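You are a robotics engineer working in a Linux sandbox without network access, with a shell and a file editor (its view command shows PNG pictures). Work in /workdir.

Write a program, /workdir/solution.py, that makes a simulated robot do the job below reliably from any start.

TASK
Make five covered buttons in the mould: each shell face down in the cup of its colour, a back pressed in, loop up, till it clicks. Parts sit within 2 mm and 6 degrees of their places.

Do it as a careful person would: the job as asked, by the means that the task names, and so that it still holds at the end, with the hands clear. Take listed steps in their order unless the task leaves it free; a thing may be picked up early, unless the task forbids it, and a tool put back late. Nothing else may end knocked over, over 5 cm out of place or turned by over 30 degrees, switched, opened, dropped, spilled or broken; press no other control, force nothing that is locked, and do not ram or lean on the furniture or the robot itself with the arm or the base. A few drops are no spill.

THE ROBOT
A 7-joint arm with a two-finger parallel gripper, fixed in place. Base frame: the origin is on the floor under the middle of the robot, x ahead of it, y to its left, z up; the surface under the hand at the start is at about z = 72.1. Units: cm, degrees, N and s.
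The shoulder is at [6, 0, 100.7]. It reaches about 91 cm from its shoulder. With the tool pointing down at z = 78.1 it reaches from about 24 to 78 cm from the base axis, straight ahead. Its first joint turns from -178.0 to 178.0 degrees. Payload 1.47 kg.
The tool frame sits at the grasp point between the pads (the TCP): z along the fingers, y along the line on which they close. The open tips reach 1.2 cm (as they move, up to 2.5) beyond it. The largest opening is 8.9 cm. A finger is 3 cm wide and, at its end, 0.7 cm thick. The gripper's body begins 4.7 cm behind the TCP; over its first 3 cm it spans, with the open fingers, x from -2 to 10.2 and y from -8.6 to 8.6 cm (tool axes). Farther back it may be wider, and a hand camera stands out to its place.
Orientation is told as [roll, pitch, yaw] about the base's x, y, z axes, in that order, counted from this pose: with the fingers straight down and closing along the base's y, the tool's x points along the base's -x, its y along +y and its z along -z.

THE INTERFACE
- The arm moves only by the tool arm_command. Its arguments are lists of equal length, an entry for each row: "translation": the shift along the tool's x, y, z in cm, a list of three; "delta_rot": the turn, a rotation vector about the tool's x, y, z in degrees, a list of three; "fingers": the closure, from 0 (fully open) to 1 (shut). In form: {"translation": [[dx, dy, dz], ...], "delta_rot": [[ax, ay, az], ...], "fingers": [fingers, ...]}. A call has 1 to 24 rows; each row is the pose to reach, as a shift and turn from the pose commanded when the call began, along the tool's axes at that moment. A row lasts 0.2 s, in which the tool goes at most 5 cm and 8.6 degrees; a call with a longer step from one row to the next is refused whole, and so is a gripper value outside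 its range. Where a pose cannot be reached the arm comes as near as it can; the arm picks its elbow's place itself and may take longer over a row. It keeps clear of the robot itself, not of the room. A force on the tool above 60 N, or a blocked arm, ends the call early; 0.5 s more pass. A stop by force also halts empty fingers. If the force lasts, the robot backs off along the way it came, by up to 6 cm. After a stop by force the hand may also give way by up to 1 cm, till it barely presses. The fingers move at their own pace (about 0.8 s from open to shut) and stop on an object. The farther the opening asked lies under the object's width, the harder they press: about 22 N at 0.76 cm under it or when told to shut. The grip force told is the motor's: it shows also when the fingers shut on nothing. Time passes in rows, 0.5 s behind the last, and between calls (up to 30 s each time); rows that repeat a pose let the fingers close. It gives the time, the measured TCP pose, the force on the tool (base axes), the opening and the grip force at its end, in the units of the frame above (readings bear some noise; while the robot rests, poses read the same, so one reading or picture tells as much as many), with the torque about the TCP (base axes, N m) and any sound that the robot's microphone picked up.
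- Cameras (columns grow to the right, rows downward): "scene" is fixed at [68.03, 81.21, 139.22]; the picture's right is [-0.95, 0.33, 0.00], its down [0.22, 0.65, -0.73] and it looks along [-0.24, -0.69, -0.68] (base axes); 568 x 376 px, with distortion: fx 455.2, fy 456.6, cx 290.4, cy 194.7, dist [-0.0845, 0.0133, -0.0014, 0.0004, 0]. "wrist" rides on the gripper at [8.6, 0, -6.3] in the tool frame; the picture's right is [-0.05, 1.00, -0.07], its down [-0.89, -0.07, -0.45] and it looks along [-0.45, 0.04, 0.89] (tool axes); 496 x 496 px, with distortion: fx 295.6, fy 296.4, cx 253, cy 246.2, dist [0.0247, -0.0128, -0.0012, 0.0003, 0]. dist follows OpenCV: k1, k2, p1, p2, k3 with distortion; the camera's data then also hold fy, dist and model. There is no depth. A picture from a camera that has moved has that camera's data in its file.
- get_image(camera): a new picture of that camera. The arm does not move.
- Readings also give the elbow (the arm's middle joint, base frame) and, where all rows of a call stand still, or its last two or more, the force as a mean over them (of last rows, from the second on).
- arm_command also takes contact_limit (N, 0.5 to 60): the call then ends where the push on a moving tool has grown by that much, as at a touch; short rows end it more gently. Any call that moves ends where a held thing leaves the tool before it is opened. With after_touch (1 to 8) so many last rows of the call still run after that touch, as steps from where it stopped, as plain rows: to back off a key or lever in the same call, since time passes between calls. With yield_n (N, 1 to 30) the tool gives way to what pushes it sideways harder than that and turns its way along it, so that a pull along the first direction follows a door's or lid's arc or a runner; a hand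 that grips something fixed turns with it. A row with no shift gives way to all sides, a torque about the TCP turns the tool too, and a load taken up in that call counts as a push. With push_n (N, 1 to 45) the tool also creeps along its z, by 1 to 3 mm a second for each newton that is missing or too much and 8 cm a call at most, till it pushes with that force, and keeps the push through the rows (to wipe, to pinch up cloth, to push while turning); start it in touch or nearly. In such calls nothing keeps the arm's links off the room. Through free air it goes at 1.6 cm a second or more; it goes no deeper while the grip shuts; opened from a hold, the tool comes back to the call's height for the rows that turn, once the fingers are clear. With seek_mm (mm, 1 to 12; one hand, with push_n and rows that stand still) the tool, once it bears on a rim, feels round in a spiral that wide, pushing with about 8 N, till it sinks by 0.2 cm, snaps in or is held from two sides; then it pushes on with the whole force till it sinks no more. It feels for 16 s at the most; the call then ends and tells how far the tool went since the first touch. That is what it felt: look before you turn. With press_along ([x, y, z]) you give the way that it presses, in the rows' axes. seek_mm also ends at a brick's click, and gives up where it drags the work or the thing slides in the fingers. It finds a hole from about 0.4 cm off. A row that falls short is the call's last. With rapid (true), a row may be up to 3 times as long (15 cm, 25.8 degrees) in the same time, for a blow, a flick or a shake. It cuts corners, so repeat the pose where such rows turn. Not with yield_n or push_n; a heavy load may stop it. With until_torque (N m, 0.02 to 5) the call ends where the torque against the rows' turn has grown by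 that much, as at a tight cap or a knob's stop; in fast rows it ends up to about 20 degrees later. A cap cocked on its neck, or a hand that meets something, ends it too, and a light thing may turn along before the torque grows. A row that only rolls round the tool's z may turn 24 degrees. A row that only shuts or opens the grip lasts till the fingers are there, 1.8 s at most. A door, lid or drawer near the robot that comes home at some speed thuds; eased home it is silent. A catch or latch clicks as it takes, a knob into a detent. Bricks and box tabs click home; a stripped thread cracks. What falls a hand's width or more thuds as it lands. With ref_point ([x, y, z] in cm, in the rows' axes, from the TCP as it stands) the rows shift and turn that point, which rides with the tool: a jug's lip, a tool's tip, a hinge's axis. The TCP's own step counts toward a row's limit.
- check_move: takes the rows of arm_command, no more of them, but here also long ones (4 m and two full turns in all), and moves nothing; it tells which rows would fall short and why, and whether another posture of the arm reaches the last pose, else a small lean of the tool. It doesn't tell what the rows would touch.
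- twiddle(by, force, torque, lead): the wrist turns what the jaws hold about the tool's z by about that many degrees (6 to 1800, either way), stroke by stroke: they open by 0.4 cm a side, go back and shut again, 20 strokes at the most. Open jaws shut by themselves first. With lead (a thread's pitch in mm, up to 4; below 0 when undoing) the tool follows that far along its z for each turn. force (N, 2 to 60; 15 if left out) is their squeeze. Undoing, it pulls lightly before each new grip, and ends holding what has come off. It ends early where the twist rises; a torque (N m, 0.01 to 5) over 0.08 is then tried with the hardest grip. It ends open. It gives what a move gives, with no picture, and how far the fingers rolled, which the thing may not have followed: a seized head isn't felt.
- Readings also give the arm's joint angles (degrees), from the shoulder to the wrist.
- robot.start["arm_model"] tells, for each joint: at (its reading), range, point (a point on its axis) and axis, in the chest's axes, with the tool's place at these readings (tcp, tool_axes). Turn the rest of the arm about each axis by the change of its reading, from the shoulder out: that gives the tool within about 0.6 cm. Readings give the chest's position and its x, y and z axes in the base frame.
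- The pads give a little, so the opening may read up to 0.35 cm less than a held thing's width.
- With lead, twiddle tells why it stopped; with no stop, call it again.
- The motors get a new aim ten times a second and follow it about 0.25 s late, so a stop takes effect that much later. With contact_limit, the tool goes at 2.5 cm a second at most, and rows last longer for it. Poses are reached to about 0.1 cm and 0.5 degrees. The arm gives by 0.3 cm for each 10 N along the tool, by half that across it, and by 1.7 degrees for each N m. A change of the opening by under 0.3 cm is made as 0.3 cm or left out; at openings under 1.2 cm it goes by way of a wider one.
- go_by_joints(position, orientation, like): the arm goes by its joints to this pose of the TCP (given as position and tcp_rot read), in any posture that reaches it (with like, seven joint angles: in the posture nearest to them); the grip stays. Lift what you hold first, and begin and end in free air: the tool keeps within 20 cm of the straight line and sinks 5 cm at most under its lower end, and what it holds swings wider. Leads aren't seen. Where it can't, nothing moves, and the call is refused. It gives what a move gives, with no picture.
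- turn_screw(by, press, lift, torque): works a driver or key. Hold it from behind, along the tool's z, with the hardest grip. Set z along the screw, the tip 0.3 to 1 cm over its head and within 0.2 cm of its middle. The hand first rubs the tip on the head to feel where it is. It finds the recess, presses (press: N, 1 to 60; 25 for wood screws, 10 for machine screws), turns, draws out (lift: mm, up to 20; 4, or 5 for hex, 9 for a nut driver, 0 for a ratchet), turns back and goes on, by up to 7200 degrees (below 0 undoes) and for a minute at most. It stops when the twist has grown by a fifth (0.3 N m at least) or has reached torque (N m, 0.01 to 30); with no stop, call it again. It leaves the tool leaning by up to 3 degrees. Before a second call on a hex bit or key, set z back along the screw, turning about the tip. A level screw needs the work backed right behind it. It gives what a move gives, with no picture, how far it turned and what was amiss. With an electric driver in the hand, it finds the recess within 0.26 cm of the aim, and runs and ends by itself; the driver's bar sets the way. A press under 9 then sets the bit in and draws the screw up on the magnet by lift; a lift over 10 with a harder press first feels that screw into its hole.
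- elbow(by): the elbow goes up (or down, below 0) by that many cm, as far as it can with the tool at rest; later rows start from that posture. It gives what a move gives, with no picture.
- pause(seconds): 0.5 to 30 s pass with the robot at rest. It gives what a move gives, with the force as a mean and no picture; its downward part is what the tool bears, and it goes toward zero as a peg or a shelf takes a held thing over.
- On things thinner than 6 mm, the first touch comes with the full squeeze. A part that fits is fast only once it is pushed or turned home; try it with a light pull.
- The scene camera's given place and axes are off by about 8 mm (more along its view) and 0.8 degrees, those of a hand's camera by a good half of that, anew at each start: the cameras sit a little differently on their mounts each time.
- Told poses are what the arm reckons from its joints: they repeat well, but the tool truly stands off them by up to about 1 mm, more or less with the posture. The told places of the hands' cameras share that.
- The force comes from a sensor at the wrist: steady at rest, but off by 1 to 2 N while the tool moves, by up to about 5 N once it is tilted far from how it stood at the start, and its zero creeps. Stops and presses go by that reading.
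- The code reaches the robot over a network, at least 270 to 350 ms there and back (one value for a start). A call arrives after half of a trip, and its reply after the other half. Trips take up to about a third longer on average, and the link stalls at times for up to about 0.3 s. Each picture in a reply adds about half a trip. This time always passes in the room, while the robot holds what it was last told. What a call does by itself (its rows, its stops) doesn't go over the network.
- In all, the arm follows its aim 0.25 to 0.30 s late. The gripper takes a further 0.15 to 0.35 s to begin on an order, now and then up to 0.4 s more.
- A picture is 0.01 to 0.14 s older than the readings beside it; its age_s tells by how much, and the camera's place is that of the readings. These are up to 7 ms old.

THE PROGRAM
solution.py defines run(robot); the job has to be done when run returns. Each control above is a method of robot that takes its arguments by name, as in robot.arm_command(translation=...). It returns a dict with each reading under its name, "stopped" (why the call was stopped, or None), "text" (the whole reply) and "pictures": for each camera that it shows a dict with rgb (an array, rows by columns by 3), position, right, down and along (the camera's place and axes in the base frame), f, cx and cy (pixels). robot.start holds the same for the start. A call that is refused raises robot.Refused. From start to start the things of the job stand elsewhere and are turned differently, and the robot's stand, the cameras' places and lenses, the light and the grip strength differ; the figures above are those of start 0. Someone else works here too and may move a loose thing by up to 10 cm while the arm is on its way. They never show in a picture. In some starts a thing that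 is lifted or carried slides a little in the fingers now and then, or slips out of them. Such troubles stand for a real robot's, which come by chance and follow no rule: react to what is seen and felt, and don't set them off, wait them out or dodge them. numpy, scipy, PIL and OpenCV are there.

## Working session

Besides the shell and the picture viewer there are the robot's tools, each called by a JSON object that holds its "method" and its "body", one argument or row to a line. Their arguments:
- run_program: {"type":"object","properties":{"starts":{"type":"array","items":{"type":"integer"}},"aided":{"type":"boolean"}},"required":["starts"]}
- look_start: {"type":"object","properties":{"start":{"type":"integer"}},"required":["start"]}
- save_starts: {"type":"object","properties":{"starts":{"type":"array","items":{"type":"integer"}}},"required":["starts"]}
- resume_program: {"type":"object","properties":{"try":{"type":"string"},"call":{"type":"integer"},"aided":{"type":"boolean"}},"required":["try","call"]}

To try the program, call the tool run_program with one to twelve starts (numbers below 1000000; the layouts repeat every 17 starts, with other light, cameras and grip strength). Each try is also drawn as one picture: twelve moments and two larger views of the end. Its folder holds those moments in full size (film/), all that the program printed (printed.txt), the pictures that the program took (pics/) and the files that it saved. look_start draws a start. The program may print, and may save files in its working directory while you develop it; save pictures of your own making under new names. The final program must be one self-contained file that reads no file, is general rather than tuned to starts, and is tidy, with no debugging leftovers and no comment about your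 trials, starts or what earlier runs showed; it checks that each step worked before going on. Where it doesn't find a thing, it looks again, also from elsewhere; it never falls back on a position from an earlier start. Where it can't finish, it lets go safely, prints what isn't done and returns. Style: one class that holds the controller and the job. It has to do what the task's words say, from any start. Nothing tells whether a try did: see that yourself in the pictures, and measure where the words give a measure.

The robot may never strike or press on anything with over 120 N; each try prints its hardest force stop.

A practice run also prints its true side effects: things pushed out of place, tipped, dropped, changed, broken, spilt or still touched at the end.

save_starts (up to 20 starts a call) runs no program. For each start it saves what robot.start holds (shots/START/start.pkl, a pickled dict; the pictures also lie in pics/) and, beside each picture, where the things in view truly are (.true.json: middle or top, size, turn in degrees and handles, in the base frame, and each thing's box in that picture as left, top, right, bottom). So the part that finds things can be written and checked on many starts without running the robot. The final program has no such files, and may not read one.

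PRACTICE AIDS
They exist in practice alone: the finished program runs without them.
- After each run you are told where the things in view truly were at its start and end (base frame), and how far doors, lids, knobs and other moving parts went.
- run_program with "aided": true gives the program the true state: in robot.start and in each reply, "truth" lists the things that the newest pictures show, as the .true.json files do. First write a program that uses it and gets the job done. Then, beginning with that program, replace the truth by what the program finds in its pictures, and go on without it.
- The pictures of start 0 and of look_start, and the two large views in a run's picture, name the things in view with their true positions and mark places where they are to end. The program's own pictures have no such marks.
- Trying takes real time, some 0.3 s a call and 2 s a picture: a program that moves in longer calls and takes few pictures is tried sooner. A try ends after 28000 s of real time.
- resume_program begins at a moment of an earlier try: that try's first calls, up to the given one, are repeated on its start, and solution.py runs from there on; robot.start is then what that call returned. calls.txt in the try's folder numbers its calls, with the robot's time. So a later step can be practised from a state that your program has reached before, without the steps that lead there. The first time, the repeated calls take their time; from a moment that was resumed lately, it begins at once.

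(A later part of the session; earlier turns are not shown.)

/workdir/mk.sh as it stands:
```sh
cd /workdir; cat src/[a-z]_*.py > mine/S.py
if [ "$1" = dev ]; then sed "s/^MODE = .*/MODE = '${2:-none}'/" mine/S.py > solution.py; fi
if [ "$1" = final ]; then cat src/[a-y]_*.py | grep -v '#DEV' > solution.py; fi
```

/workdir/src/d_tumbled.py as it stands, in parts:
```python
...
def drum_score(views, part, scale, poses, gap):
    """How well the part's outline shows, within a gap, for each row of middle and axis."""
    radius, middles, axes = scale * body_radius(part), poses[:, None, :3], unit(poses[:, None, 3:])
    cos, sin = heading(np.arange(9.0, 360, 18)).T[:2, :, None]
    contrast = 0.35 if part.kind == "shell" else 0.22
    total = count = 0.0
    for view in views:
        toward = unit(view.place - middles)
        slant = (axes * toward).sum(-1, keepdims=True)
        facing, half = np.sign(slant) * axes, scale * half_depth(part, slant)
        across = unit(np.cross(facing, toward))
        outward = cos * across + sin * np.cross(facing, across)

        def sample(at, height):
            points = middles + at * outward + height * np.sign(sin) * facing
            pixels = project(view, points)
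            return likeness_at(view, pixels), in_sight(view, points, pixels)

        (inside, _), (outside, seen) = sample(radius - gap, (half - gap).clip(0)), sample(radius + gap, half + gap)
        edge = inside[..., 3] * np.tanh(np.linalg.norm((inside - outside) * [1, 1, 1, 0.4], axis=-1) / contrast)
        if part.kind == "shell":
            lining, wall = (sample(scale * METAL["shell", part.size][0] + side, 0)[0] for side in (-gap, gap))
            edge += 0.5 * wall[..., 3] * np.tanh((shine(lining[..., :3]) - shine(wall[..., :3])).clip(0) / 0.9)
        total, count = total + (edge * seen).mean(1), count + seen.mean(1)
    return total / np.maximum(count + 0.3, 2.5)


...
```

```bash
cd /workdir && cat src/a_head.py src/b_cam.py src/b_rings.py
```

```text
"""Make five covered buttons: seat each shell in the cup of its colour and snap a back into it.

Lengths are in cm, angles in degrees, forces in N.  A hand pose is [x, y, z, spin, lean]: the point
between the fingertips, the hand's turn about the vertical (0: camera on the side away from the
robot) and its lean about the closing line (above 0: the fingers point toward the camera's side).
The mould's layout is [x, y, yaw, scale].  A part's foot is the middle of the face that belongs
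underneath, and its axis points from there to its open side or its loop.
"""
import contextlib
import itertools
from types import SimpleNamespace

import cv2
import numpy as np
from scipy import ndimage
from scipy.optimize import least_squares
from scipy.spatial.transform import Rotation

# The mould and the parts at nominal size; their common scale is measured.
CUP_PLACES = np.array([[-6.0, 2.9], [0.0, 2.9], [6.0, 2.9], [-3.0, -2.9], [3.0, -2.9]])
CUP_SIZES = ("large", "large", "large", "small", "small")
PLATE_HALF = np.array([9.25, 6.0])
PLATE_BARE = np.array([[-7.5, -4.5], [7.5, -4.5], [-7.5, -2.5], [7.5, -2.5], [0.0, -4.8]])
PLATE_TOP, CUP_FLOOR, CUP_TOP = 1.2, 1.8, 2.5
CUP_RADIUS = {"large": 2.4, "small": 1.95}
SHELL_RADIUS = {"large": 1.9, "small": 1.45}
SHELL_FLOOR, SHELL_TOP = 0.6, 1.1
DISC_TOP, LOOP_TOP, LOOP_HALF = 0.45, 1.65, np.array([0.6, 0.19])
METAL = {("shell", "large"): (1.4, 0.65), ("shell", "small"): (0.95, 0.65),  # radius and height of the bare disc
         ("back", "large"): (1.63, DISC_TOP), ("back", "small"): (1.18, DISC_TOP)}
BODY_TOP = {"shell": SHELL_TOP, "back": DISC_TOP}
# A part's round body: the height of its middle, half that of its wall, and the rounding of its edges.
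DRUM = {"shell": (0.6, 0.29, 0.23), "back": (0.33, 0.08, 0.1)}
SEAT = {"shell": CUP_FLOOR, "back": CUP_FLOOR + SHELL_FLOOR}  # where a part's foot is to rest
PAINT = {"red": (185, 55, 60), "green": (60, 125, 75), "blue": (45, 70, 135),
         "yellow": (225, 185, 60), "pink": (225, 135, 165)}
COLOURS = {"large": ("red", "green", "blue"), "small": ("yellow", "pink")}

TABLE_ABOUT = 72.1  # a first guess; the height is then seen and felt
TALLEST = 25.0  # of the things that stand near the work
FULL_OPENING = 8.9
TIP_REACH = 2.5
# Sections through a finger: the distance behind its tip, half its width, and its thickness.
FINGER_SECTIONS = ((0.0, 1.3, 0.65), (1.5, 1.5, 0.95), (4.0, 1.5, 1.4), (5.0, 1.6, 2.4), (8.0, 1.8, 5.0))
FINGER_HALF = 1.4
RIM_GRIP, LOOP_GRIP = 0.48, 0.87  # how far the fingertips reach down past the top of what they hold
HOVER = 6.5
SURVEY_HEIGHT = TALLEST + 3.5
SPINS = np.arange(-150.0, 151, 5)
LEANS = np.arange(-45.0, 71, 5)
POINTING_DOWN = np.diag([-1.0, 1.0, -1.0])
UP = np.array([0.0, 0.0, 1.0])


# ---------------------------------------------------------------- geometry

def unit(v):
    return v / np.maximum(np.linalg.norm(v, axis=-1, keepdims=True), 1e-9)


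def wrap(angle, period=360.0):
    return (angle + period / 2) % period - period / 2


def heading(angle):
    """Level unit vectors at these angles."""
    a = np.radians(angle)
    return np.stack([np.cos(a), np.sin(a), np.zeros_like(a)], -1)


def turned(xy, angle):
    """Plane vectors turned by an angle."""
    c, s = np.cos(np.radians(angle)), np.sin(np.radians(angle))
    return np.stack([c * xy[..., 0] - s * xy[..., 1], s * xy[..., 0] + c * xy[..., 1]], -1)


def at_height(xy, z):
    xy = np.asarray(xy, float)
    return np.concatenate([xy, np.broadcast_to(z, xy.shape[:-1])[..., None]], -1)


def raised(pose, height):
    return pose + [0.0, 0.0, height, 0.0, 0.0]


def spokes(count):
    return heading(np.arange(count) * 360.0 / count)


def grid(*axes):
    """All combinations of the values, along a last axis."""
    return np.stack(np.meshgrid(*axes, indexing="ij"), -1)


def steps(most, count):
    """All rows of so many whole numbers from -most to most."""
    return grid(*[np.arange(-most, most + 1)] * count).reshape(-1, count)


def frame(axis):
    """Axes, as columns, of which this is the third."""
    across = unit(np.cross(axis, np.eye(3)[np.abs(axis).argmin()]))
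    return np.column_stack([across, np.cross(axis, across), axis])


def tilt(axis):
    return np.degrees(np.arctan2(np.hypot(axis[0], axis[1]), axis[2]))


def turn_matrix(vector):
    return Rotation.from_rotvec(vector, degrees=True).as_matrix()


def tool_axes(tcp_rot):
    return Rotation.from_euler("xyz", tcp_rot, degrees=True).as_matrix() @ POINTING_DOWN


def tip_reach(opening):
    """How far the fingertips lie beyond the TCP; they swing on links of 5.5 cm."""
    return TIP_REACH - 5.5 + np.sqrt(5.5 ** 2 - (opening / 2 - 0.9) ** 2)


def batches(rows):
    """Rows split into as many calls as they need."""
    return np.array_split(rows, -(-len(rows) // 24))


def lean_cost(lean):
    return 0.003 * np.abs(lean) + 0.0004 * (lean - 35).clip(0) ** 2 + 0.001 * (lean + 30).clip(None, 0) ** 2


def righting_costs(slant):
    """The cost of each lean for setting down a part that the hand holds at this slant."""
    left = np.abs(wrap(np.asarray(slant)[..., None] - LEANS))
    return lean_cost(LEANS) + 0.025 * left + 0.001 * (left - 45).clip(0) ** 2


# ---------------------------------------------------------------- pictures

def make_view(picture, reading=None):
    """A picture with its camera; with the arm's reading, the hand in it is masked."""
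    axes = np.array([picture["right"], picture["down"], picture["along"]], float).T
    view = SimpleNamespace(
        rgb=np.asarray(picture["rgb"], np.float32),
        told_place=np.array(picture["position"], float),
        told_axes=Rotation.from_matrix(axes).as_matrix(),
        focal=np.array([picture["f"], picture.get("fy", picture["f"])]),
        middle=np.array([picture["cx"], picture["cy"]]),
        dist=np.array(picture.get("dist", np.zeros(5)), float),
        cast=np.zeros(3), cups=None)
    remount(view, np.zeros(6))
    view.open = np.ones(view.rgb.shape[:2], np.uint8)
    if reading is not None:
        view.tcp, view.tool = np.array(reading["position"], float), tool_axes(reading["tcp_rot"])
        view.opening = max(reading["gripper_width"], 0.0)
        mask_hand(view, 0.5)
    return view


def mask_hand(view, margin):
    """Mark where the fingers and the palm hide the scene."""
    tip = tip_reach(view.opening) + margin
    solids = [[[x * (half + margin), side * (view.opening / 2 + y), tip - behind]
               for behind, half, thick in pair for x in (-1, 1) for y in (-margin, thick + margin)]
              for side in (-1, 1) for pair in zip(FINGER_SECTIONS, FINGER_SECTIONS[1:])]
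    solids.append([[x, y, margin - 4.7] for x in (-3.8, 3.8) for y in (-6.0, 6.0)])
    view.open[:] = 1
    for corners in solids:
        pixels = project(view, view.tcp + np.array(corners) @ view.tool.T)
        cv2.fillConvexPoly(view.open, cv2.convexHull(np.rint(pixels).astype(np.int32)), 0)


def remount(view, mount):
    """Correct the camera's told pose by a shift and a turn in its own axes."""
    view.place = view.told_place + view.told_axes @ mount[:3]
    view.axes = view.told_axes @ turn_matrix(mount[3:])


def project(view, points):
    """Pixels of points; those behind or far beside the camera land outside the picture."""
    q = (points - view.place) @ view.axes
    depth = np.maximum(q[..., 2], 1e-3)
    x, y = np.clip(q[..., 0] / depth, -1.6, 1.6), np.clip(q[..., 1] / depth, -1.6, 1.6)
    r = x * x + y * y
    k1, k2, p1, p2, k3 = view.dist
    gain = 1 + r * (k1 + r * (k2 + r * k3))
    bent = np.stack([x * gain + 2 * p1 * x * y + p2 * (r + 2 * x * x),
                     y * gain + p1 * (r + 2 * y * y) + 2 * p2 * x * y], -1)
    return bent * view.focal + view.middle


def colours_at(view, pixels):
    """Colours at an array of pixels, rows by columns by 2."""
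    return cv2.remap(view.rgb, pixels.astype(np.float32), None, cv2.INTER_CUBIC,
                     borderMode=cv2.BORDER_REPLICATE).clip(0, 255)


def mask_at(mask, pixels):
    """A mask's values at pixels, false outside the picture."""
    u, v = np.rint(pixels[..., 0]).astype(int), np.rint(pixels[..., 1]).astype(int)
    inside = (u >= 0) & (v >= 0) & (u < mask.shape[1]) & (v < mask.shape[0])
    return inside & (mask[v * inside, u * inside] > 0)


def in_sight(view, points, pixels):
    """Whether points show at their pixels, or are hidden by the hand or, where these are marked, by the cups."""
    hidden = view.cups and mask_at(view.cups.mask, pixels) & (points[..., 2] < view.cups.height)
    return mask_at(view.open, pixels) & np.logical_not(hidden)


def grain(view, place):
    """The length that a pixel covers on a level surface."""
    return np.linalg.norm(view.place - place) ** 2 / (view.place[2] - place[2]) / view.focal[0]


def plan_view(view, centre, half, z, step):
    """The picture laid onto a level plane: its points, their colours and which are in sight."""
    line = np.arange(-round(half / step), round(half / step) + 1) * step
    xy = grid(centre[0] + line, centre[1] + line)
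    pixels = project(view, at_height(xy, z))
    return xy, colours_at(view, pixels), mask_at(view.open, pixels)


def tint(rgb):
    """Colour without brightness; a colour cast adds a constant to it."""
    level = np.log(np.asarray(rgb, np.float32) + 10.0)
    return level - level.mean(-1, keepdims=True)


def tint_misses(tints, models, palest):
    """How far tints lie from each model, which may look washed out down to a share of itself."""
    depth = (tints @ models.T / (models ** 2).sum(1)).clip(palest, 1.15)
    return np.linalg.norm(tints[..., None, :] - depth[..., None] * models, axis=-1)


def paint_misses(tints, palest):
    return tint_misses(tints, tint(list(PAINT.values())), palest)


def shine(rgb):
    """High where a colour is light and grey, like bare metal."""
    return 2 * rgb.min(-1) - rgb.max(-1)


def peaks(score, spacing, least, most):
    """Indices of the highest local maxima of a map."""
    found = np.argwhere((score == ndimage.maximum_filter(score, spacing)) & (score > least))
    return [tuple(i) for i in found[np.argsort(-score[tuple(found.T)])[:most]]]


# ---------------------------------------------------------------- outlines

def ring(view, centre, radius, side=0, metal=False, axes=np.eye(3)):
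    """A circle that shows as an edge: all round, on the camera's side (1) or the far side (-1)."""
    return SimpleNamespace(view=view, centre=centre, radius=radius, side=side, metal=metal, axes=axes)


def ring_pixels(circle, outward, extra=0.0):
    return project(circle.view, circle.centre + (circle.radius + extra) * outward @ circle.axes.T)


def find_edges(circle, reach):
    """The sharpest change of colour within reach of each visible point of a ring."""
    view, outward = circle.view, spokes(60)
    points = circle.centre + circle.radius * outward @ circle.axes.T
    toward, pixels = unit(view.place - points) @ circle.axes, project(view, points)
    wanted = in_sight(view, points, pixels)
    if circle.side:
        wanted &= circle.side * (outward * toward).sum(1) > 0.15 * circle.side
    tangents = np.roll(pixels, -1, 0) - np.roll(pixels, 1, 0)
    normals = unit(tangents[:, ::-1] * [-1, 1])
    span = np.maximum(((ring_pixels(circle, outward, reach) - pixels) * normals).sum(1), 1.5)
    line = pixels[:, None] + (normals * span[:, None])[:, None] * np.linspace(-1, 1, 41)[:, None]
    inside, outside = (colours_at(view, line + step * normals[:, None]) for step in (-0.75, 0.75))
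    change = shine(inside) - shine(outside) if circle.metal else np.linalg.norm(inside - outside, axis=-1)
    best = change.argmax(1)
    good = wanted & (best % 40 > 0) & (change.max(1) > 10)
    return SimpleNamespace(outward=outward[good], pixels=line[good, best[good]], normals=normals[good],
                           wanted=wanted.sum())


def fit_rings(rings_at, guess, spread, reaches, first=None):
    """Adjust values till their rings lie on edges; also tells which share of the outline does."""
    def misses(change):
        return np.concatenate([((ring_pixels(circle, edge.outward) - edge.pixels) * edge.normals).sum(1)
                               for circle, edge in zip(rings_at(guess + change * spread), edges)])

    def strain(change, slack):
        return np.concatenate([slack * np.arcsinh(misses(change) / slack), change])

    change = np.zeros(len(guess))
    for reach in reaches:
        edges = [find_edges(circle, reach) for circle in first or rings_at(guess + change * spread)]
        for slack in (30.0, 1.0, 0.3) if first else (0.2 + reach,):
            change = least_squares(strain, change, args=(slack,), method="lm", ftol=1e-4).x
        first = None
    return guess + change * spread, (np.abs(misses(change)) < 0.8).sum() / max(sum(edge.wanted for edge in edges), 30)
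```

```bash
cd /workdir && cat src/c_mould.py src/d_parts.py src/e_room.py src/z_dev.py; cat mine/two.sh mine/cmp.py mine/t16.py
```

```text
# ---------------------------------------------------------------- the mould

def cup_places(layout):
    """The cups' middles for a mould's [x, y, yaw, scale], or for a row of these."""
    return layout[..., None, :2] + turned(CUP_PLACES * layout[..., 3, None, None], layout[..., 2:3])


def mould_rings(view, table, layout):
    """The rims and feet of the cups."""
    return [ring(view, at_height(place, table + height * layout[3]), CUP_RADIUS[size] * layout[3], side)
            for place, size in zip(cup_places(layout), CUP_SIZES) for height, side in ((CUP_TOP, 0), (PLATE_TOP, 1))]


def mark_cups(view, table, layout):
    """Note where the cups hide what lies lower than their rims."""
    top = table + CUP_TOP * layout[3]
    view.cups = SimpleNamespace(mask=np.zeros_like(view.open), height=top - 0.5)
    for place, size in zip(cup_places(layout), CUP_SIZES):
        rim = project(view, at_height(place, top) + (CUP_RADIUS[size] * layout[3] + 0.1) * spokes(40))
        cv2.fillConvexPoly(view.cups.mask, np.rint(rim).astype(np.int32), 1)


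def spot_mould(view, centre, half, table):
    """Find the five painted cups on their grey plate roughly; None if they don't show."""
    rims = np.concatenate([place + (CUP_RADIUS[size] - 0.55) * spokes(8)[:, :2]
                           for place, size in zip(CUP_PLACES, CUP_SIZES)])
    probes = np.concatenate([rims, PLATE_BARE])
    heights = table + np.repeat([CUP_TOP, PLATE_TOP], [len(rims), len(PLATE_BARE)])
    orders = [a + b for a in itertools.permutations(COLOURS["large"])
              for b in itertools.permutations(COLOURS["small"])]
    order_index = np.array([[list(PAINT).index(name) for name in order] for order in orders])

    def best_of(layouts):
        xy = layouts[:, None, :2] + turned(probes * layouts[:, 3, None, None], layouts[:, 2:3])
        pixels = project(view, at_height(xy, heights))
        tints, seen = tint(colours_at(view, pixels)), mask_at(view.open, pixels)
        plate = tints[:, len(rims):]
        cast = np.median(plate, axis=1, keepdims=True).clip(-0.12, 0.12)
        misses = np.minimum(paint_misses(tints[:, :len(rims)] - cast, 0.7) / paint_misses(np.zeros(3), 0.7), 1.0)
        misses[~seen[:, :len(rims)]] = 0.7
        costs = misses.reshape(-1, 5, 8, 5).mean(2)[:, np.arange(5), order_index].mean(-1)
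        costs += 0.4 * np.linalg.norm(plate - cast, axis=-1).clip(0, 0.4).mean(1, keepdims=True)
        best, order = np.unravel_index(costs.argmin(), costs.shape)
        return SimpleNamespace(layout=layouts[best], colours=orders[order], cost=costs[best, order])

    xy, colours, seen = plan_view(view, centre, half, table + CUP_TOP, 0.5)
    tints = tint(colours)
    blueness = cv2.GaussianBlur((tints[..., 2] - tints[..., :2].max(-1)).clip(0) * seen, (0, 0), 3)
    found = []
    for peak in peaks(blueness, 9, 0.06, 12):
        mould = best_of(np.array([[*(xy[peak] - turned(place * scale, yaw)), yaw, scale] for place in CUP_PLACES[:3]
                                  for yaw in range(0, 360, 5) for scale in (0.9, 1.0, 1.1)]))
        for stride in (1.0, 0.6, 0.3):
            mould = best_of(mould.layout + steps(1, 4) * [0.6, 0.6, 4.0, 0.04] * stride)
        found.append(mould)
    return min((mould for mould in found if mould.cost < 0.5), key=lambda m: m.cost, default=None)


def colour_cast(views, table, layout):
    """The tint that the camera gives the grey plate."""
    points = at_height(layout[:2] + turned(PLATE_BARE * layout[3], layout[2]), table + PLATE_TOP)[None]
    colours = np.concatenate([colours_at(view, project(view, points))[mask_at(view.open, project(view, points))]
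                              for view in views])
    return np.median(tint(colours[colours.max(1) <= np.median(colours.max(1))]), axis=0)


def outline_mould(view, table, layout):
    """Refine a rough layout by the cups' outlines; also tells which share of them fits."""
    outward = spokes(16)[:, :2]
    radii = np.array([CUP_RADIUS[size] for size in CUP_SIZES])[:, None, None]
    near = (view.place[:2] - cup_places(layout)) @ outward.T > radii[..., 0]
    for stride in (0.25, 0.15, 0.08):
        layouts = layout + steps(2, 4) * [1.0, 1.0, 7.0, 0.1] * stride
        scales = layouts[:, 3, None, None]
        inside, outside = (
            tint(colours_at(view, project(view, at_height(
                cup_places(layouts)[:, :, None] + (radii * scales[..., None] + gap) * outward,
                table + np.where(near, PLATE_TOP, CUP_TOP) * scales)).reshape(len(layouts), -1, 2)))
            for gap in (-stride, stride))
        layout = layouts[np.linalg.norm(inside - outside, axis=-1).clip(0, 0.5).sum(1).argmax()]
    return fit_rings(lambda x: mould_rings(view, table, x), layout, [2.0, 2.0, 20.0, 0.3], (0.15, 0.1))


# ---------------------------------------------------------------- the parts

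def spot_discs(view, centre, half, z, scale):
    """Middles of round pieces of metal at this height, each with its roundness."""
    step = 0.15
    xy, colours, seen = plan_view(view, centre, half, z, step)
    colours = cv2.GaussianBlur(colours, (0, 0), 0.8)
    slope = np.stack(np.gradient(shine(colours)), -1) * seen[..., None]
    slope /= np.linalg.norm(slope, axis=-1, keepdims=True) + 1.0 + 0.06 * colours.max(-1, keepdims=True)
    offsets = grid(*[np.arange(-14, 15) * step] * 2)
    score = np.zeros(seen.shape)
    for radius, _ in METAL.values():
        band = np.exp(-0.5 * ((np.linalg.norm(offsets, axis=-1) - radius * scale) / 0.1) ** 2)
        kernel = -unit(offsets) * (band / band.sum())[..., None]
        score = np.maximum(score, sum(cv2.filter2D(slope[..., i], -1, kernel[..., i]) for i in range(2)))
    return [(xy[i], score[i]) for i in peaks(score, 17, 0.45, 25)]


def name_part(view, xy, roundness, floor, scale):
    """Measure the disc at a place and tell which part it belongs to; None if to none."""
    def disc(x, height):
        return [ring(view, at_height(x[:2], floor + height * scale), x[2] * scale, metal=True)]

    def profile(middle, radii, height):
        points = at_height(middle, floor + height * scale) + scale * radii[:, None, None] * spokes(48)
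        pixels = project(view, points)
        seen = mask_at(view.open, pixels[-1])
        return np.median(colours_at(view, pixels)[:, seen if seen.any() else ~seen], axis=1)

    radii = np.arange(0.75, 1.96, 0.025)
    for _ in range(2):
        fall = -ndimage.gaussian_filter1d(shine(profile(xy, radii, 0.55)), 1.5, order=1)
        edges = [i for i in peaks(fall, 7, 0.4 * fall.max(), 5) if radii[i] > 0.85]
        if not edges:
            return None
        (*xy, radius), _ = fit_rings(lambda x: disc(x, 0.55), [*xy, radii[min(edges)]], 1.0, (0.15,))
    kind, size = min(METAL, key=lambda key: abs(METAL[key][0] + 0.03 - radius))
    (*xy, radius), share = fit_rings(lambda x: disc(x, METAL[kind, size][1]), [*xy, radius], 1.0, (0.12, 0.08))
    metal, rim, edge, ground = (tint(profile(xy, np.array([at]), height)[0]) for at, height in (
        (radius - 0.25, 0.55), (SHELL_RADIUS[size] - 0.2, 0.85), (METAL[kind, size][0] + 0.2, 0.45), (2.6, 0.3)))
    if np.linalg.norm(metal) > 0.25 or abs(radius - METAL[kind, size][0] - 0.03) > 0.14:
        return None
    colour = None
    if kind == "shell":
        misses = dict(zip(PAINT, paint_misses(rim - view.cast, 0.3)), grey=np.linalg.norm(rim - view.cast))
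        colour = min((*COLOURS[size], "grey"), key=misses.get)
    elif np.linalg.norm(edge - metal) < 0.4 * np.linalg.norm(ground - metal) - 0.03:
        kind, colour = "shell", "grey"
    foot = at_height(xy, floor)
    return SimpleNamespace(kind=kind, size=size, colour=colour, foot=foot, axis=UP, astray=False,
                           loop=loop_streaks(view, foot, UP, scale).argmax(), grain=grain(view, foot),
                           trust=np.clip((share - 0.4) / 0.5, 0, 1) * min((roundness - 0.35) / 0.35, 1))


def find_parts(view, centre, half, floor, scale):
    """The shells and backs that lie the right way up on a level surface."""
    parts = [name_part(view, xy, roundness, floor, scale)
             for xy, roundness in spot_discs(view, centre, half, floor + 0.55, scale)]
    return [part for part in parts if part and part.trust > 0.1]


def loop_streaks(view, foot, axis, scale):
    """For each heading in whole degrees, how clearly the bar of a back's loop runs that way."""
    middle = foot + scale * (LOOP_TOP - LOOP_HALF[1]) * axis
    along = heading(np.arange(180.0))[:, None]
    across = unit(np.cross(along, view.place - middle))
    bar = middle + scale * np.linspace(-0.5, 0.5, 11)[:, None] * along
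    greys = np.array([colours_at(view, project(view, bar + scale * offset * across)).mean(-1)
                      for offset in np.linspace(-0.25, 0.25, 9)])
    streaks = np.abs(np.diff(greys, axis=0).mean(2)).mean(0) / (np.abs(np.diff(greys, axis=2)).mean((0, 2)) + 0.5)
    return ndimage.gaussian_filter1d(streaks, 3, mode="wrap")


# ---------------------------------------------------------------- the room

def wood_tint(views, middle):
    """The table's tint round a point on it."""
    around = middle + np.array([12.0, 14.0])[:, None, None] * spokes(40)
    samples = [tint(colours_at(view, project(view, around)))[mask_at(view.open, project(view, around))]
               for view in views]
    return np.median(np.concatenate(samples), axis=0)


def bare_table(view, wood):
    """Which pixels show wood of this tint, be it in shade or in sheen."""
    tints = tint(cv2.GaussianBlur(view.rgb, (0, 0), 1.5))
    depth = tints @ wood / (wood @ wood)
    miss = np.linalg.norm(tints - depth.clip(0.6, 1.5)[..., None] * wood, axis=-1)
    pink = paint_misses(tints, 0.5)[..., list(PAINT).index("pink")]
    bare = (miss < np.minimum(0.05 + 0.07 * np.linalg.norm(wood), pink)) & (view.rgb.max(-1) > 45) & (view.open > 0)
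    nearby = cv2.blur(depth * bare, (101, 101)) / np.maximum(cv2.blur(1.0 * bare, (101, 101)), 1e-3)
    bare &= cv2.blur(depth, (5, 5)) > 0.8 * nearby
    return cv2.dilate(cv2.erode(bare.astype(np.uint8), np.ones((7, 7), np.uint8)), np.ones((5, 5), np.uint8))


def off_the_wood(views, wood, points):
    """Those of these points that most pictures show against something other than the table."""
    seen = sum(mask_at(view.open, project(view, points)).astype(int) for view in views)
    bare = sum(mask_at(bare_table(view, wood), project(view, points)).astype(int) for view in views)
    return points[(seen > 1) & (bare < seen / 2)]


def plate_distance(xy, layout):
    """How far points lie beside the mould's plate."""
    return np.linalg.norm((np.abs(turned(xy - layout[:2], -layout[2])) - PLATE_HALF * layout[3]).clip(0), axis=-1)


def table_edge(views, middle, away, things):
    """The table's edge on the robot's side, as an inward normal and an offset: all views agree on it."""
    normals = heading(away + np.arange(-60.0, 61))
    offsets = (things @ normals.T).min(0)[:, None] - np.arange(1.0, 30.0, 0.5)
    along = np.cross(normals, UP)[:, None, None] * np.arange(-30.0, 31, 2)[:, None]
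    lines = middle + (offsets - (normals @ middle)[:, None])[..., None, None] * normals[:, None, None] + along
    least = np.full(lines.shape[:-1], np.inf)
    for view in views:
        sides = [project(view, lines + step * normals[:, None, None]).reshape(offsets.size, -1, 2) for step in (-0.5, 0.5)]
        change = np.linalg.norm(colours_at(view, sides[0]) - colours_at(view, sides[1]), axis=-1)
        seen = mask_at(view.open, sides[0]) & mask_at(view.open, sides[1])
        least = np.minimum(least, np.where(seen, change, np.inf).reshape(least.shape))
    best = np.unravel_index(np.where(np.isinf(least), 0, least.clip(0, 30)).sum(-1).argmax(), offsets.shape)
    return normals[best[0]], offsets[best]


def map_room(views, table, layout, parts, edge, wood):
    """Distances to the other things on the table, in cells of 1 cm: these fill what hides the wood."""
    middle = at_height(layout[:2], table)
    cells = middle + grid(np.arange(-50.0, 51), np.arange(-50.0, 51), np.arange(0.5, 40))
    hidden = (cells[..., 2] < table + TALLEST) & (cells @ edge[0] > edge[1] + 2)
    hidden[plate_distance(cells[:, :, 0, :2], layout) < 1.5] = False
    for part in parts:
        hidden[np.linalg.norm(cells[:, :, 0] - part.foot, axis=-1) < 2.6, :4] = False
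    votes = np.zeros(hidden.shape, int)
    for view in views:
        points = cells[hidden]
        pixels = project(view, points)
        behind = view.place + (points - view.place) * (view.place[2] - table) / (view.place[2] - points[:, 2:])
        votes[hidden] += (mask_at(view.open, pixels) & (behind @ edge[0] > edge[1] + 2)
                          & (np.linalg.norm(behind - middle, axis=1) < 50) & (plate_distance(behind[:, :2], layout) > 2))
        hidden[hidden] = ~mask_at(bare_table(view, wood), pixels)
    lumps = ndimage.label(hidden & (votes > 1), np.ones((3, 3, 3)))[0]
    solid = (lumps > 0) & (np.bincount(lumps[:, :, :10].ravel(), minlength=lumps.max() + 1) > 25)[lumps]
    for level in range(1, solid.shape[2]):
        solid[:, :, level] |= solid[:, :, level - 1] & hidden[:, :, level]
    solid[:, :, :-3] |= solid[:, :, 3:]
    return SimpleNamespace(corner=cells[0, 0, 0], distances=ndimage.distance_transform_edt(~solid) - 0.5)




import copy, pickle, time, traceback
NOTES = []; LOG = []; CALLS = []
def fmt(x):
    if isinstance(x, (float, np.floating)): return '%.2f' % x
    if isinstance(x, (list, tuple, np.ndarray)): return '[' + ' '.join(fmt(y) for y in x) + ']'
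    return str(x).replace('\n', ' | ')
def note(*a): NOTES.append('c%d p%d t%.0f ' % (len(CALLS), len(LOG), Rec.t) + ' '.join(fmt(x) for x in a))
class Rec:
    t = 0
    def __init__(s, robot): s.r = robot; s.start = robot.start; s.last = robot.start; s.Refused = robot.Refused
    def __getattr__(s, n):
        def f(**k):
            o = getattr(s.r, n)(**k)
            CALLS.append((n, k, {a: b for a, b in o.items() if a != 'pictures'}))
            if 'position' in o: s.last = o; Rec.t = o.get('time_s', 0)
            if n == 'get_image': LOG.append((len(CALLS), s.last, o))
            if n == 'elbow': note('elbow', k['by'], o['joint angles'])
            if 'heard' in o['text']: note('HEARD', [l for l in o['text'].split('\n') if 'heard' in l])
            return o
        return f
MODE = 'none'
SIGHTS = []
class Recorder(ButtonMaker):
    def sight(self, part, views, place, half):
        SIGHTS.append(copy.deepcopy(dict(p=len(LOG), n=len(views), part=part, place=place, half=half, state={k: getattr(self, k) for k in ('seated', 'clicked', 'parts', 'layout')})))
        return super().sight(part, views, place, half)
    def attempt(self, *stages):
        if sum('TROUBLE' in n and 'purpose' not in n for n in NOTES) > LIMIT: raise KeyError('enough')
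        return super().attempt(*stages)
LIMIT = 20
class Dropper(Recorder):
    def search_table(self, part):
        if super().search_table(part): return True
        note('GIVE UP'); self.clicked.add(self.cup); self.lost = None
        raise RuntimeError('given up')
    def advance(self, cup, failures):
        self.cup = cup; super().advance(cup, failures)
    dropped = set(); rng = np.random.default_rng(int(time.time() * 1000))
    def lower_into(self, cup):
        key = (self.held.kind, cup); rng = self.rng
        if key in self.dropped or (self.dropped.add(key) or rng.random() > 0.6): return super().lower_into(cup)
        lean = 0.0
        if MODE == 'drop':
            out = heading(self.layout[2] + (90 if cup < 3 else -90) + rng.uniform(-100, 100))
            d = rng.uniform(0.4, 4.5); high = rng.choice([HOVER, 4.4 if self.held.kind == 'shell' else 5.3])
            if d > 2.5 and self.clicked: high = HOVER
            place = at_height(cup_places(self.layout)[cup], self.table + HOVER)
            poses = np.array([[*place, spin, 0.0] for spin in (self.pose[3], *SPINS)])
            far = poses + [*(out * 6), 0, 0]
            k = (self.crowding(poses) + self.crowding(far) + 1e-4 * np.abs(poses[:, 3] - self.pose[3])).argmin()
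            if self.crowding(far)[k] > .6: d = min(d, 2)
            self.travel(poses[k] + [*(out * d), 0, 0])
        elif MODE == 'wedge':
            r = body_radius(self.held)
            while True:
                a, b, side = [(2, 4, 1), (0, 3, -1), (3, 4, -1), (3, 4, 1), (1, 2, -1), (0, 1, -1)][rng.choice(6, p=[.25, .25, .2, .14, .08, .08])]
                if self.held.kind == 'shell' or not ({a, b} & self.clicked) or rng.random() < .2: break
            A, B = CUP_PLACES[a], CUP_PLACES[b]; ra, rb = CUP_RADIUS[CUP_SIZES[a]] + r, CUP_RADIUS[CUP_SIZES[b]] + r; D = np.linalg.norm(B - A); u = (B - A) / D
            t = (D * D + ra * ra - rb * rb) / 2 / D; d = A + t * u + side * np.sqrt(ra * ra - t * t) * np.array([-u[1], u[0]]) + rng.normal(size=2) * .15
            place = at_height(self.layout[:2] + turned(d * self.layout[3], self.layout[2]), self.table + HOVER)
            poses = np.array([[*place, spin, 0.0] for spin in (self.pose[3], *SPINS)])
            self.travel(poses[(self.crowding(poses) + 1e-4 * np.abs(poses[:, 3] - self.pose[3])).argmin()])
            high = 4.0 if self.held.kind == 'shell' else 5.1 if self.clicked else 4.2
        else:
            lean, d, high = rng.choice([-45, 55, 65, 70]), 0, rng.uniform(4, 7)
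            self.travel(raised(self.free_spot(lean), HOVER))
        self.move(raised(self.pose, high - HOVER))
        note('DROP', self.held.kind, self.held.size, cup, d, high, lean)
        self.lost, self.held = self.held, None
        self.lost.foot = at_height(self.pose[:2], self.table)
        if MODE == 'tumble' and rng.random() < 0.25:
            note('WRONG FOOT'); self.lost.foot = at_height(self.layout[:2] + unit(self.layout[:2] - self.pose[:2]) * 10, self.table)
        self.set_fingers(self.lost.width + 1.2)
        raise RuntimeError("dropped on purpose")
def run(robot):
    robot = Rec(robot); J = (Recorder if MODE == 'none' else Dropper)(robot); t0 = time.process_time()
    try: J.work()
    except Exception: note(traceback.format_exc()); raise
    finally:
        note('cpu', time.process_time() - t0)
        open('notes.txt', 'w').write('\n'.join(NOTES) + '\n')
        state = {k: v for k, v in vars(J).items() if k != 'robot'}
        if J.room is not None: state['room'] = SimpleNamespace(corner=J.room.corner, distances=J.room.distances.astype(np.float32))
        pickle.dump(dict(start=robot.start, log=LOG, calls=CALLS, sights=SIGHTS, state=state), open('log.pkl', 'wb'))
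(OMP_NUM_THREADS=1 python3 $1 0 > o0.txt 2>&1 & OMP_NUM_THREADS=1 python3 $1 1 > o1.txt 2>&1; wait); sort o0.txt o1.txt
A={l.split()[0]:l.split() for l in open('base.txt')}; fa=[];fb=[]
for l in open('new.txt'):
    b=l.split(); a=A.get(b[0])
    if not a or len(b)<9: print(l.strip()); continue
    for x,f in((a,fa),(b,fb)):
        if x[8]=='|' and float(x[10])>1: f.append(float(x[9]))
    if abs(float(a[3])-float(b[3]))>.05 or 'BAD' in a+b or float(b[3])<.62: print(*b[:3],'  ',*a[3:11],' -> ',*b[3:11],'BAD'*('BAD' in b))
print(sorted(fa)[-12:],sorted(fb)[-12:])
import sys,time,os
from data import *
from drops import dviews
import S
from S import *
F=sorted(glob.glob('C/'+os.environ.get('PAT','*')+'.pkl'))
for f in F[int(sys.argv[1])::2]:
    s=pickle.load(open(f,'rb')); t=s['true']
    if t['tilt']<float(os.environ.get('TILT',0)) or s['part'].kind not in os.environ.get('KIND','shellback'): continue
    J=job(s); V=dviews(s); J.wood=J.wood if J.wood is not None else wood_tint(V,at_height(J.layout[:2],J.table)); part=s['part']; sc=J.layout[3]; t0=time.time(); J.random=np.random.default_rng(0)
    R=J.sight(part,V,s['place'],s['half'])
    err=lambda r: np.linalg.norm(r.foot+sc*(0.825 if part.kind=='back' else .55)*r.axis-t['centre'])
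    if not R: print(f[2:-4],'none BAD'); continue
    b=R[0]; o=next((r for r in R if np.linalg.norm(r.foot-b.foot)>2),None)
    print(f[2:-4],part.kind,part.colour or part.size,'%.2f err %.2f tilt %.0f/%d'%(b.trust,err(b),tilt(b.axis),t['tilt']),'| %.2f %.1f'%(o.trust,err(o)) if o else '','%.0fs'%(time.time()-t0),*['%.2f'%face_pattern(V,part,sc,b.foot+sc*DRUM[part.kind][0]*b.axis,k*b.axis) for k in (1,-1)],'BAD'*bool(err(b)>.35 or abs(tilt(b.axis)-t['tilt'])>10),flush=True)
```

```bash
cd /workdir && sed -i 's/contrast = 0.35 if part.kind == "shell" else 0.22/contrast = 0.35 if part.kind == "shell" else 0.26/' src/d_tumbled.py && sh mk.sh && cd mine && cp new.txt new_back22.txt && (time sh two.sh t16.py > new.txt) 2>&1 | grep real; python3 cmp.py
```

```text
real	6m49.721s
a22 shell blue    0.53 err 0.17 tilt 58/56 | 0.24 4.2  ->  0.44 err 0.23 tilt 49/56 | 0.23 3.6 
a25 back large    0.36 err 0.10 tilt 93/90 | 0.30 16.5  ->  0.31 err 18.84 tilt 152/90 | 0.30 16.3 BAD
a28 back small    0.52 err 0.22 tilt 14/25 | 0.28 6.5  ->  0.55 err 0.22 tilt 14/25 | 0.33 6.8 BAD
b71 shell pink    0.48 err 0.29 tilt 103/81 | 0.36 3.6  ->  0.58 err 0.27 tilt 101/81 | 0.33 3.5 BAD
b75 shell pink    0.51 err 0.23 tilt 100/81 | 0.29 3.6  ->  0.52 err 0.23 tilt 100/81 | 0.28 3.5 BAD
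r017s60p69 back small    0.31 err 12.99 tilt 40/180 | 0.29 9.6  ->  0.32 err 13.19 tilt 51/180 | 0.29 18.9 BAD
r017s60p73 back small    0.76 err 0.28 tilt 172/180 | 0.29 9.8  ->  0.83 err 0.25 tilt 174/180 | 0.39 2.5 
r017s61p47 shell green    0.53 err 0.10 tilt 4/0 | 0.34 22.2  ->  0.50 err 0.13 tilt 4/0 | 0.41 22.2 
w027s102p150 back large    0.98 err 13.26 tilt 2/31 | 0.72 0.2  ->  0.98 err 13.26 tilt 2/31 | 0.78 0.2 BAD
w027s102p57 back large    0.81 err 0.22 tilt 31/27 | 0.31 3.9  ->  0.89 err 0.22 tilt 31/27 | 0.35 6.9 
w027s106p101 back small    0.47 err 0.16 tilt 4/0 | 0.35 9.4  ->  0.56 err 0.17 tilt 5/0 | 0.35 9.6 
w027s106p116 back small    0.55 err 0.18 tilt 5/0 | 0.31 2.9  ->  0.64 err 0.18 tilt 4/0 | 0.41 9.8 
w027s106p120 back small    0.51 err 0.15 tilt 7/0 | 0.35 2.9  ->  0.49 err 0.48 tilt 31/0 | 0.44 10.4 BAD
w027s106p61 back large    0.75 err 0.12 tilt 30/27 | 0.45 9.8  ->  0.81 err 0.12 tilt 30/27 | 0.49 6.8 
w027s106p65 back large    0.67 err 0.12 tilt 37/33 | 0.40 6.7  ->  0.78 err 0.12 tilt 37/33 | 0.48 6.5 
w027s106p84 back large    0.70 err 0.15 tilt 2/0 | 0.36 9.1  ->  0.81 err 0.15 tilt 1/0 | 0.31 9.4 
w027s106p97 back small    0.54 err 0.13 tilt 4/0 | 0.34 2.8  ->  0.64 err 0.13 tilt 5/0 | 0.43 10.5 
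w027s107p102 back large    0.55 err 0.07 tilt 2/0 | 0.41 7.4  ->  0.64 err 0.09 tilt 1/0 | 0.32 6.7 
w027s107p121 back small    0.43 err 12.64 tilt 57/0 | 0.36 0.4  ->  0.45 err 0.31 tilt 23/0 | 0.43 11.9 BAD
w027s107p125 back small    0.44 err 16.85 tilt 125/0 | 0.38 0.4  ->  0.40 err 10.09 tilt 72/0 | 0.25 9.1 BAD
w027s107p140 back small    0.31 err 1.77 tilt 120/0 | 0.30 3.1  ->  0.35 err 11.94 tilt 13/0 | 0.31 0.5 BAD
w027s107p144 back small    0.48 err 0.10 tilt 2/0 | 0.38 2.7  ->  0.59 err 0.08 tilt 2/0 | 0.27 9.1 
[0.4, 0.4, 0.41, 0.41, 0.41, 0.41, 0.41, 0.42, 0.42, 0.43, 0.44, 0.45] [0.43, 0.43, 0.43, 0.44, 0.44, 0.46, 0.46, 0.46, 0.48, 0.49, 0.55, 0.56]
```

```bash
cd /workdir && sh mk.sh dev drop && python3 -c "import ast;ast.parse(open('solution.py').read())" && grep -n "^MODE" solution.py
```

```text
1507:MODE = 'drop'
```

{"method": "run_program", "body": {
  "starts": [101,103,107,110],
  "aided": true
}}

```text
start 101: the program ran to its end; ended at 1205 s after 539 calls; force stops 0; side effects: none; picture: runs/028_start101/film.png
truly, at the start (base frame, cm): red button shell middle [31.4, 53.7, 73.3], turned -126.0 degrees; green button shell middle [62.8, 50.9, 73.3], turned 163.0 degrees; blue button shell middle [60.7, 34.5, 73.3], turned -153.0 degrees; yellow button shell middle [32.3, 39.9, 73.3], turned 107.0 degrees; pink button shell middle [45.3, 32.8, 73.3], turned 27.0 degrees; large button back middle [41.9, 27.8, 73.6], turned 13.0 degrees; large button back middle [51.7, 32.2, 73.6], turned -12.0 degrees; large button back middle [18.2, 56.7, 73.6], turned 40.0 degrees; small button back middle [62.0, 24.0, 73.6], turned -66.0 degrees; small button back middle [38.4, 57.3, 73.6], turned -86.0 degrees
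truly, at the end (base frame, cm): red button shell middle [42.2, 51.6, 75.1], turned -178.0 degrees; green button shell middle [47.1, 48.1, 75.1], turned 124.0 degrees; blue button shell middle [52.0, 44.6, 75.1], turned -157.0 degrees; yellow button shell middle [41.2, 45.1, 75.1], turned 97.0 degrees; pink button shell middle [46.1, 41.6, 75.1], turned -31.0 degrees; large button back middle [42.2, 51.6, 76.0], turned 30.0 degrees; large button back middle [52.0, 44.6, 76.0], turned -5.0 degrees; large button back middle [44.5, 50.4, 76.4], turned 15.0 degrees; small button back middle [46.1, 41.6, 76.0], turned -2.0 degrees; small button back middle [41.2, 45.1, 76.0], turned -77.0 degrees; button mould middle [45.4, 45.9, 74.0], turned -36.0 degrees; lint roller middle [40.9, 66.0, 84.0], turned 157.0 degrees; grey button shell middle [20.9, 51.2, 73.3], turned 96.0 degrees; small green basket middle [79.6, 35.9, 76.0], turned 100.0 degrees
Trouble: dropped on purpose
Trouble: dropped on purpose
Trouble: dropped on purpose
Trouble: dropped on purpose
Trouble: dropped on purpose
Trouble: dropped on purpose
Trouble: dropped on purpose
Trouble: given up
Trouble: dropped on purpose
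The green button clicked, but its back doesn't show in place.

start 103: the program ran to its end; ended at 1051 s after 461 calls; force stops 0; side effects: none; picture: runs/028_start103/film.png
truly, at the start (base frame, cm): red button shell middle [47.6, 10.7, 72.6], turned 171.0 degrees; green button shell middle [56.5, 1.2, 72.6], turned 81.0 degrees; blue button shell middle [45.4, 59.3, 72.6], turned -119.0 degrees; yellow button shell middle [41.3, 18.1, 72.6], turned 121.0 degrees; pink button shell middle [39.6, 59.7, 72.6], turned -16.0 degrees; large button back middle [67.7, 8.4, 72.8], turned -155.0 degrees; large button back middle [36.7, 35.9, 72.8], turned 70.0 degrees; large button back middle [52.0, 5.9, 72.8], turned 21.0 degrees; small button back middle [69.1, 26.6, 72.8], turned 84.0 degrees; small button back middle [44.7, 41.5, 72.8], turned -137.0 degrees; grey button shell middle [30.0, 42.5, 72.6], turned 171.0 degrees; lint roller middle [56.4, 51.2, 82.7], turned 104.0 degrees; button mould middle [50.9, 28.9, 73.3], turned -46.0 degrees
truly, at the end (base frame, cm): red button shell middle [48.7, 35.2, 74.4], turned -159.0 degrees; green button shell middle [52.9, 30.9, 74.4], turned 111.0 degrees; blue button shell middle [57.2, 26.6, 74.4], turned -73.0 degrees; yellow button shell middle [46.6, 29.0, 74.4], turned 133.0 degrees; pink button shell middle [50.8, 24.6, 74.4], turned 25.0 degrees; large button back middle [57.2, 26.6, 75.3], turned -92.0 degrees; large button back middle [48.7, 35.2, 75.3], turned 55.0 degrees; large button back middle [52.9, 30.9, 75.3], turned 45.0 degrees; small button back middle [46.6, 29.0, 75.3], turned 97.0 degrees; small button back middle [50.8, 24.6, 75.3], turned 180.0 degrees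; button mould middle [50.9, 28.9, 73.3], turned -46.0 degrees; lint roller middle [56.4, 51.2, 82.7], turned 104.0 degrees; small green basket middle [82.6, 5.1, 74.8], turned 121.0 degrees
Trouble: dropped on purpose
Trouble: dropped on purpose
Trouble: the part was not found upright on the table

start 107: the program ran to its end; ended at 815 s after 382 calls; force stops 0; side effects: none; picture: runs/028_start107/film.png
truly, at the start (base frame, cm): red button shell middle [37.1, 30.2, 73.5], turned -143.0 degrees; green button shell middle [43.4, 45.1, 73.5], turned -4.0 degrees; blue button shell middle [37.8, 50.0, 73.5], turned 40.0 degrees; yellow button shell middle [64.6, 11.3, 73.5], turned -36.0 degrees; pink button shell middle [33.1, 20.8, 73.5], turned 114.0 degrees; large button back middle [72.1, -4.1, 73.8], turned 179.0 degrees; large button back middle [28.1, 44.3, 73.8], turned 68.0 degrees; large button back middle [54.8, 5.0, 73.8], turned 3.0 degrees; small button back middle [51.5, -0.3, 73.8], turned -123.0 degrees; small button back middle [73.1, 1.6, 73.8], turned -46.0 degrees; grey button shell middle [29.0, 32.5, 73.5], turned 98.0 degrees; button mould middle [52.8, 22.0, 74.2], turned -102.0 degrees; lint roller middle [60.5, 38.6, 75.5], turned 151.0 degrees
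truly, at the end (base frame, cm): red button shell middle [56.8, 27.2, 75.3], turned 106.0 degrees; green button shell middle [55.5, 21.5, 75.3], turned -18.0 degrees; blue button shell middle [54.3, 15.6, 75.3], turned 16.0 degrees; yellow button shell middle [50.6, 25.5, 75.3], turned -4.0 degrees; pink button shell middle [49.3, 19.7, 75.3], turned 101.0 degrees; large button back middle [54.3, 15.6, 76.2], turned 102.0 degrees; large button back middle [55.5, 21.5, 76.2], turned 71.0 degrees; large button back middle [56.8, 27.2, 76.2], turned -10.0 degrees; small button back middle [50.6, 25.5, 76.2], turned -95.0 degrees; small button back middle [49.3, 19.7, 76.2], turned -24.0 degrees; button mould middle [52.8, 22.0, 74.2], turned -102.0 degrees; lint roller middle [60.5, 38.6, 75.5], turned 151.0 degrees; grey button shell middle [29.0, 32.5, 73.5], turned 98.0 degrees; small green basket middle [89.0, 3.7, 75.9], turned 135.0 degrees
Trouble: dropped on purpose
Trouble: the part slipped out of the fingers
Trouble: dropped on purpose
Trouble: dropped on purpose
Trouble: dropped on purpose

start 110: the program ran to its end; ended at 1212 s after 557 calls; force stops 0; side effects: none; picture: runs/028_start110/film.png
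truly, at the start (base frame, cm): red button shell middle [46.4, 8.5, 71.7], turned 131.0 degrees; green button shell middle [59.4, 13.9, 71.7], turned -12.0 degrees; blue button shell middle [37.6, 41.0, 71.7], turned 128.0 degrees; yellow button shell middle [28.7, 26.2, 71.7], turned 126.0 degrees; pink button shell middle [36.4, 21.8, 71.7], turned 118.0 degrees; large button back middle [60.7, -8.3, 72.0], turned 103.0 degrees; large button back middle [38.3, 54.9, 72.0], turned -46.0 degrees; large button back middle [29.4, 49.2, 72.0], turned -139.0 degrees; small button back middle [55.9, 17.1, 72.0], turned 111.0 degrees; small button back middle [71.2, 4.1, 72.0], turned 139.0 degrees; button mould middle [47.1, 26.3, 72.4], turned -61.0 degrees; lint roller middle [50.0, 45.8, 73.6], turned 159.0 degrees; grey button shell middle [22.6, 35.2, 71.7], turned 116.0 degrees; small green basket middle [81.5, 10.8, 74.1], turned 148.0 degrees
truly, at the end (base frame, cm): red button shell middle [46.7, 32.4, 73.4], turned 135.0 degrees; green button shell middle [49.4, 27.5, 73.4], turned 18.0 degrees; blue button shell middle [52.1, 22.7, 73.4], turned 94.0 degrees; yellow button shell middle [43.3, 27.4, 73.4], turned 113.0 degrees; pink button shell middle [46.0, 22.5, 73.4], turned 112.0 degrees; large button back middle [52.1, 22.7, 74.2], turned 138.0 degrees; large button back middle [46.7, 32.4, 74.2], turned -12.0 degrees; large button back middle [49.4, 27.5, 74.2], turned -172.0 degrees; small button back middle [43.3, 27.4, 74.2], turned 149.0 degrees; small button back middle [46.0, 22.5, 74.2], turned -179.0 degrees; button mould middle [47.1, 26.3, 72.4], turned -61.0 degrees; lint roller middle [50.0, 45.8, 73.6], turned 159.0 degrees; grey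 button shell middle [22.6, 35.2, 71.7], turned 116.0 degrees; small green basket middle [81.5, 10.8, 74.1], turned 148.0 degrees
truly, parts that move: tape roller turns from 0 (shut) to 360 (open) degrees: -0 at the start, -0 to -0 on the way, -0 at the end
Trouble: dropped on purpose
Trouble: dropped on purpose
Trouble: dropped on purpose
Trouble: the fingers missed the part
Trouble: dropped on purpose
Trouble: dropped on purpose
Trouble: dropped on purpose
Trouble: dropped on purpose
Trouble: dropped on purpose
```

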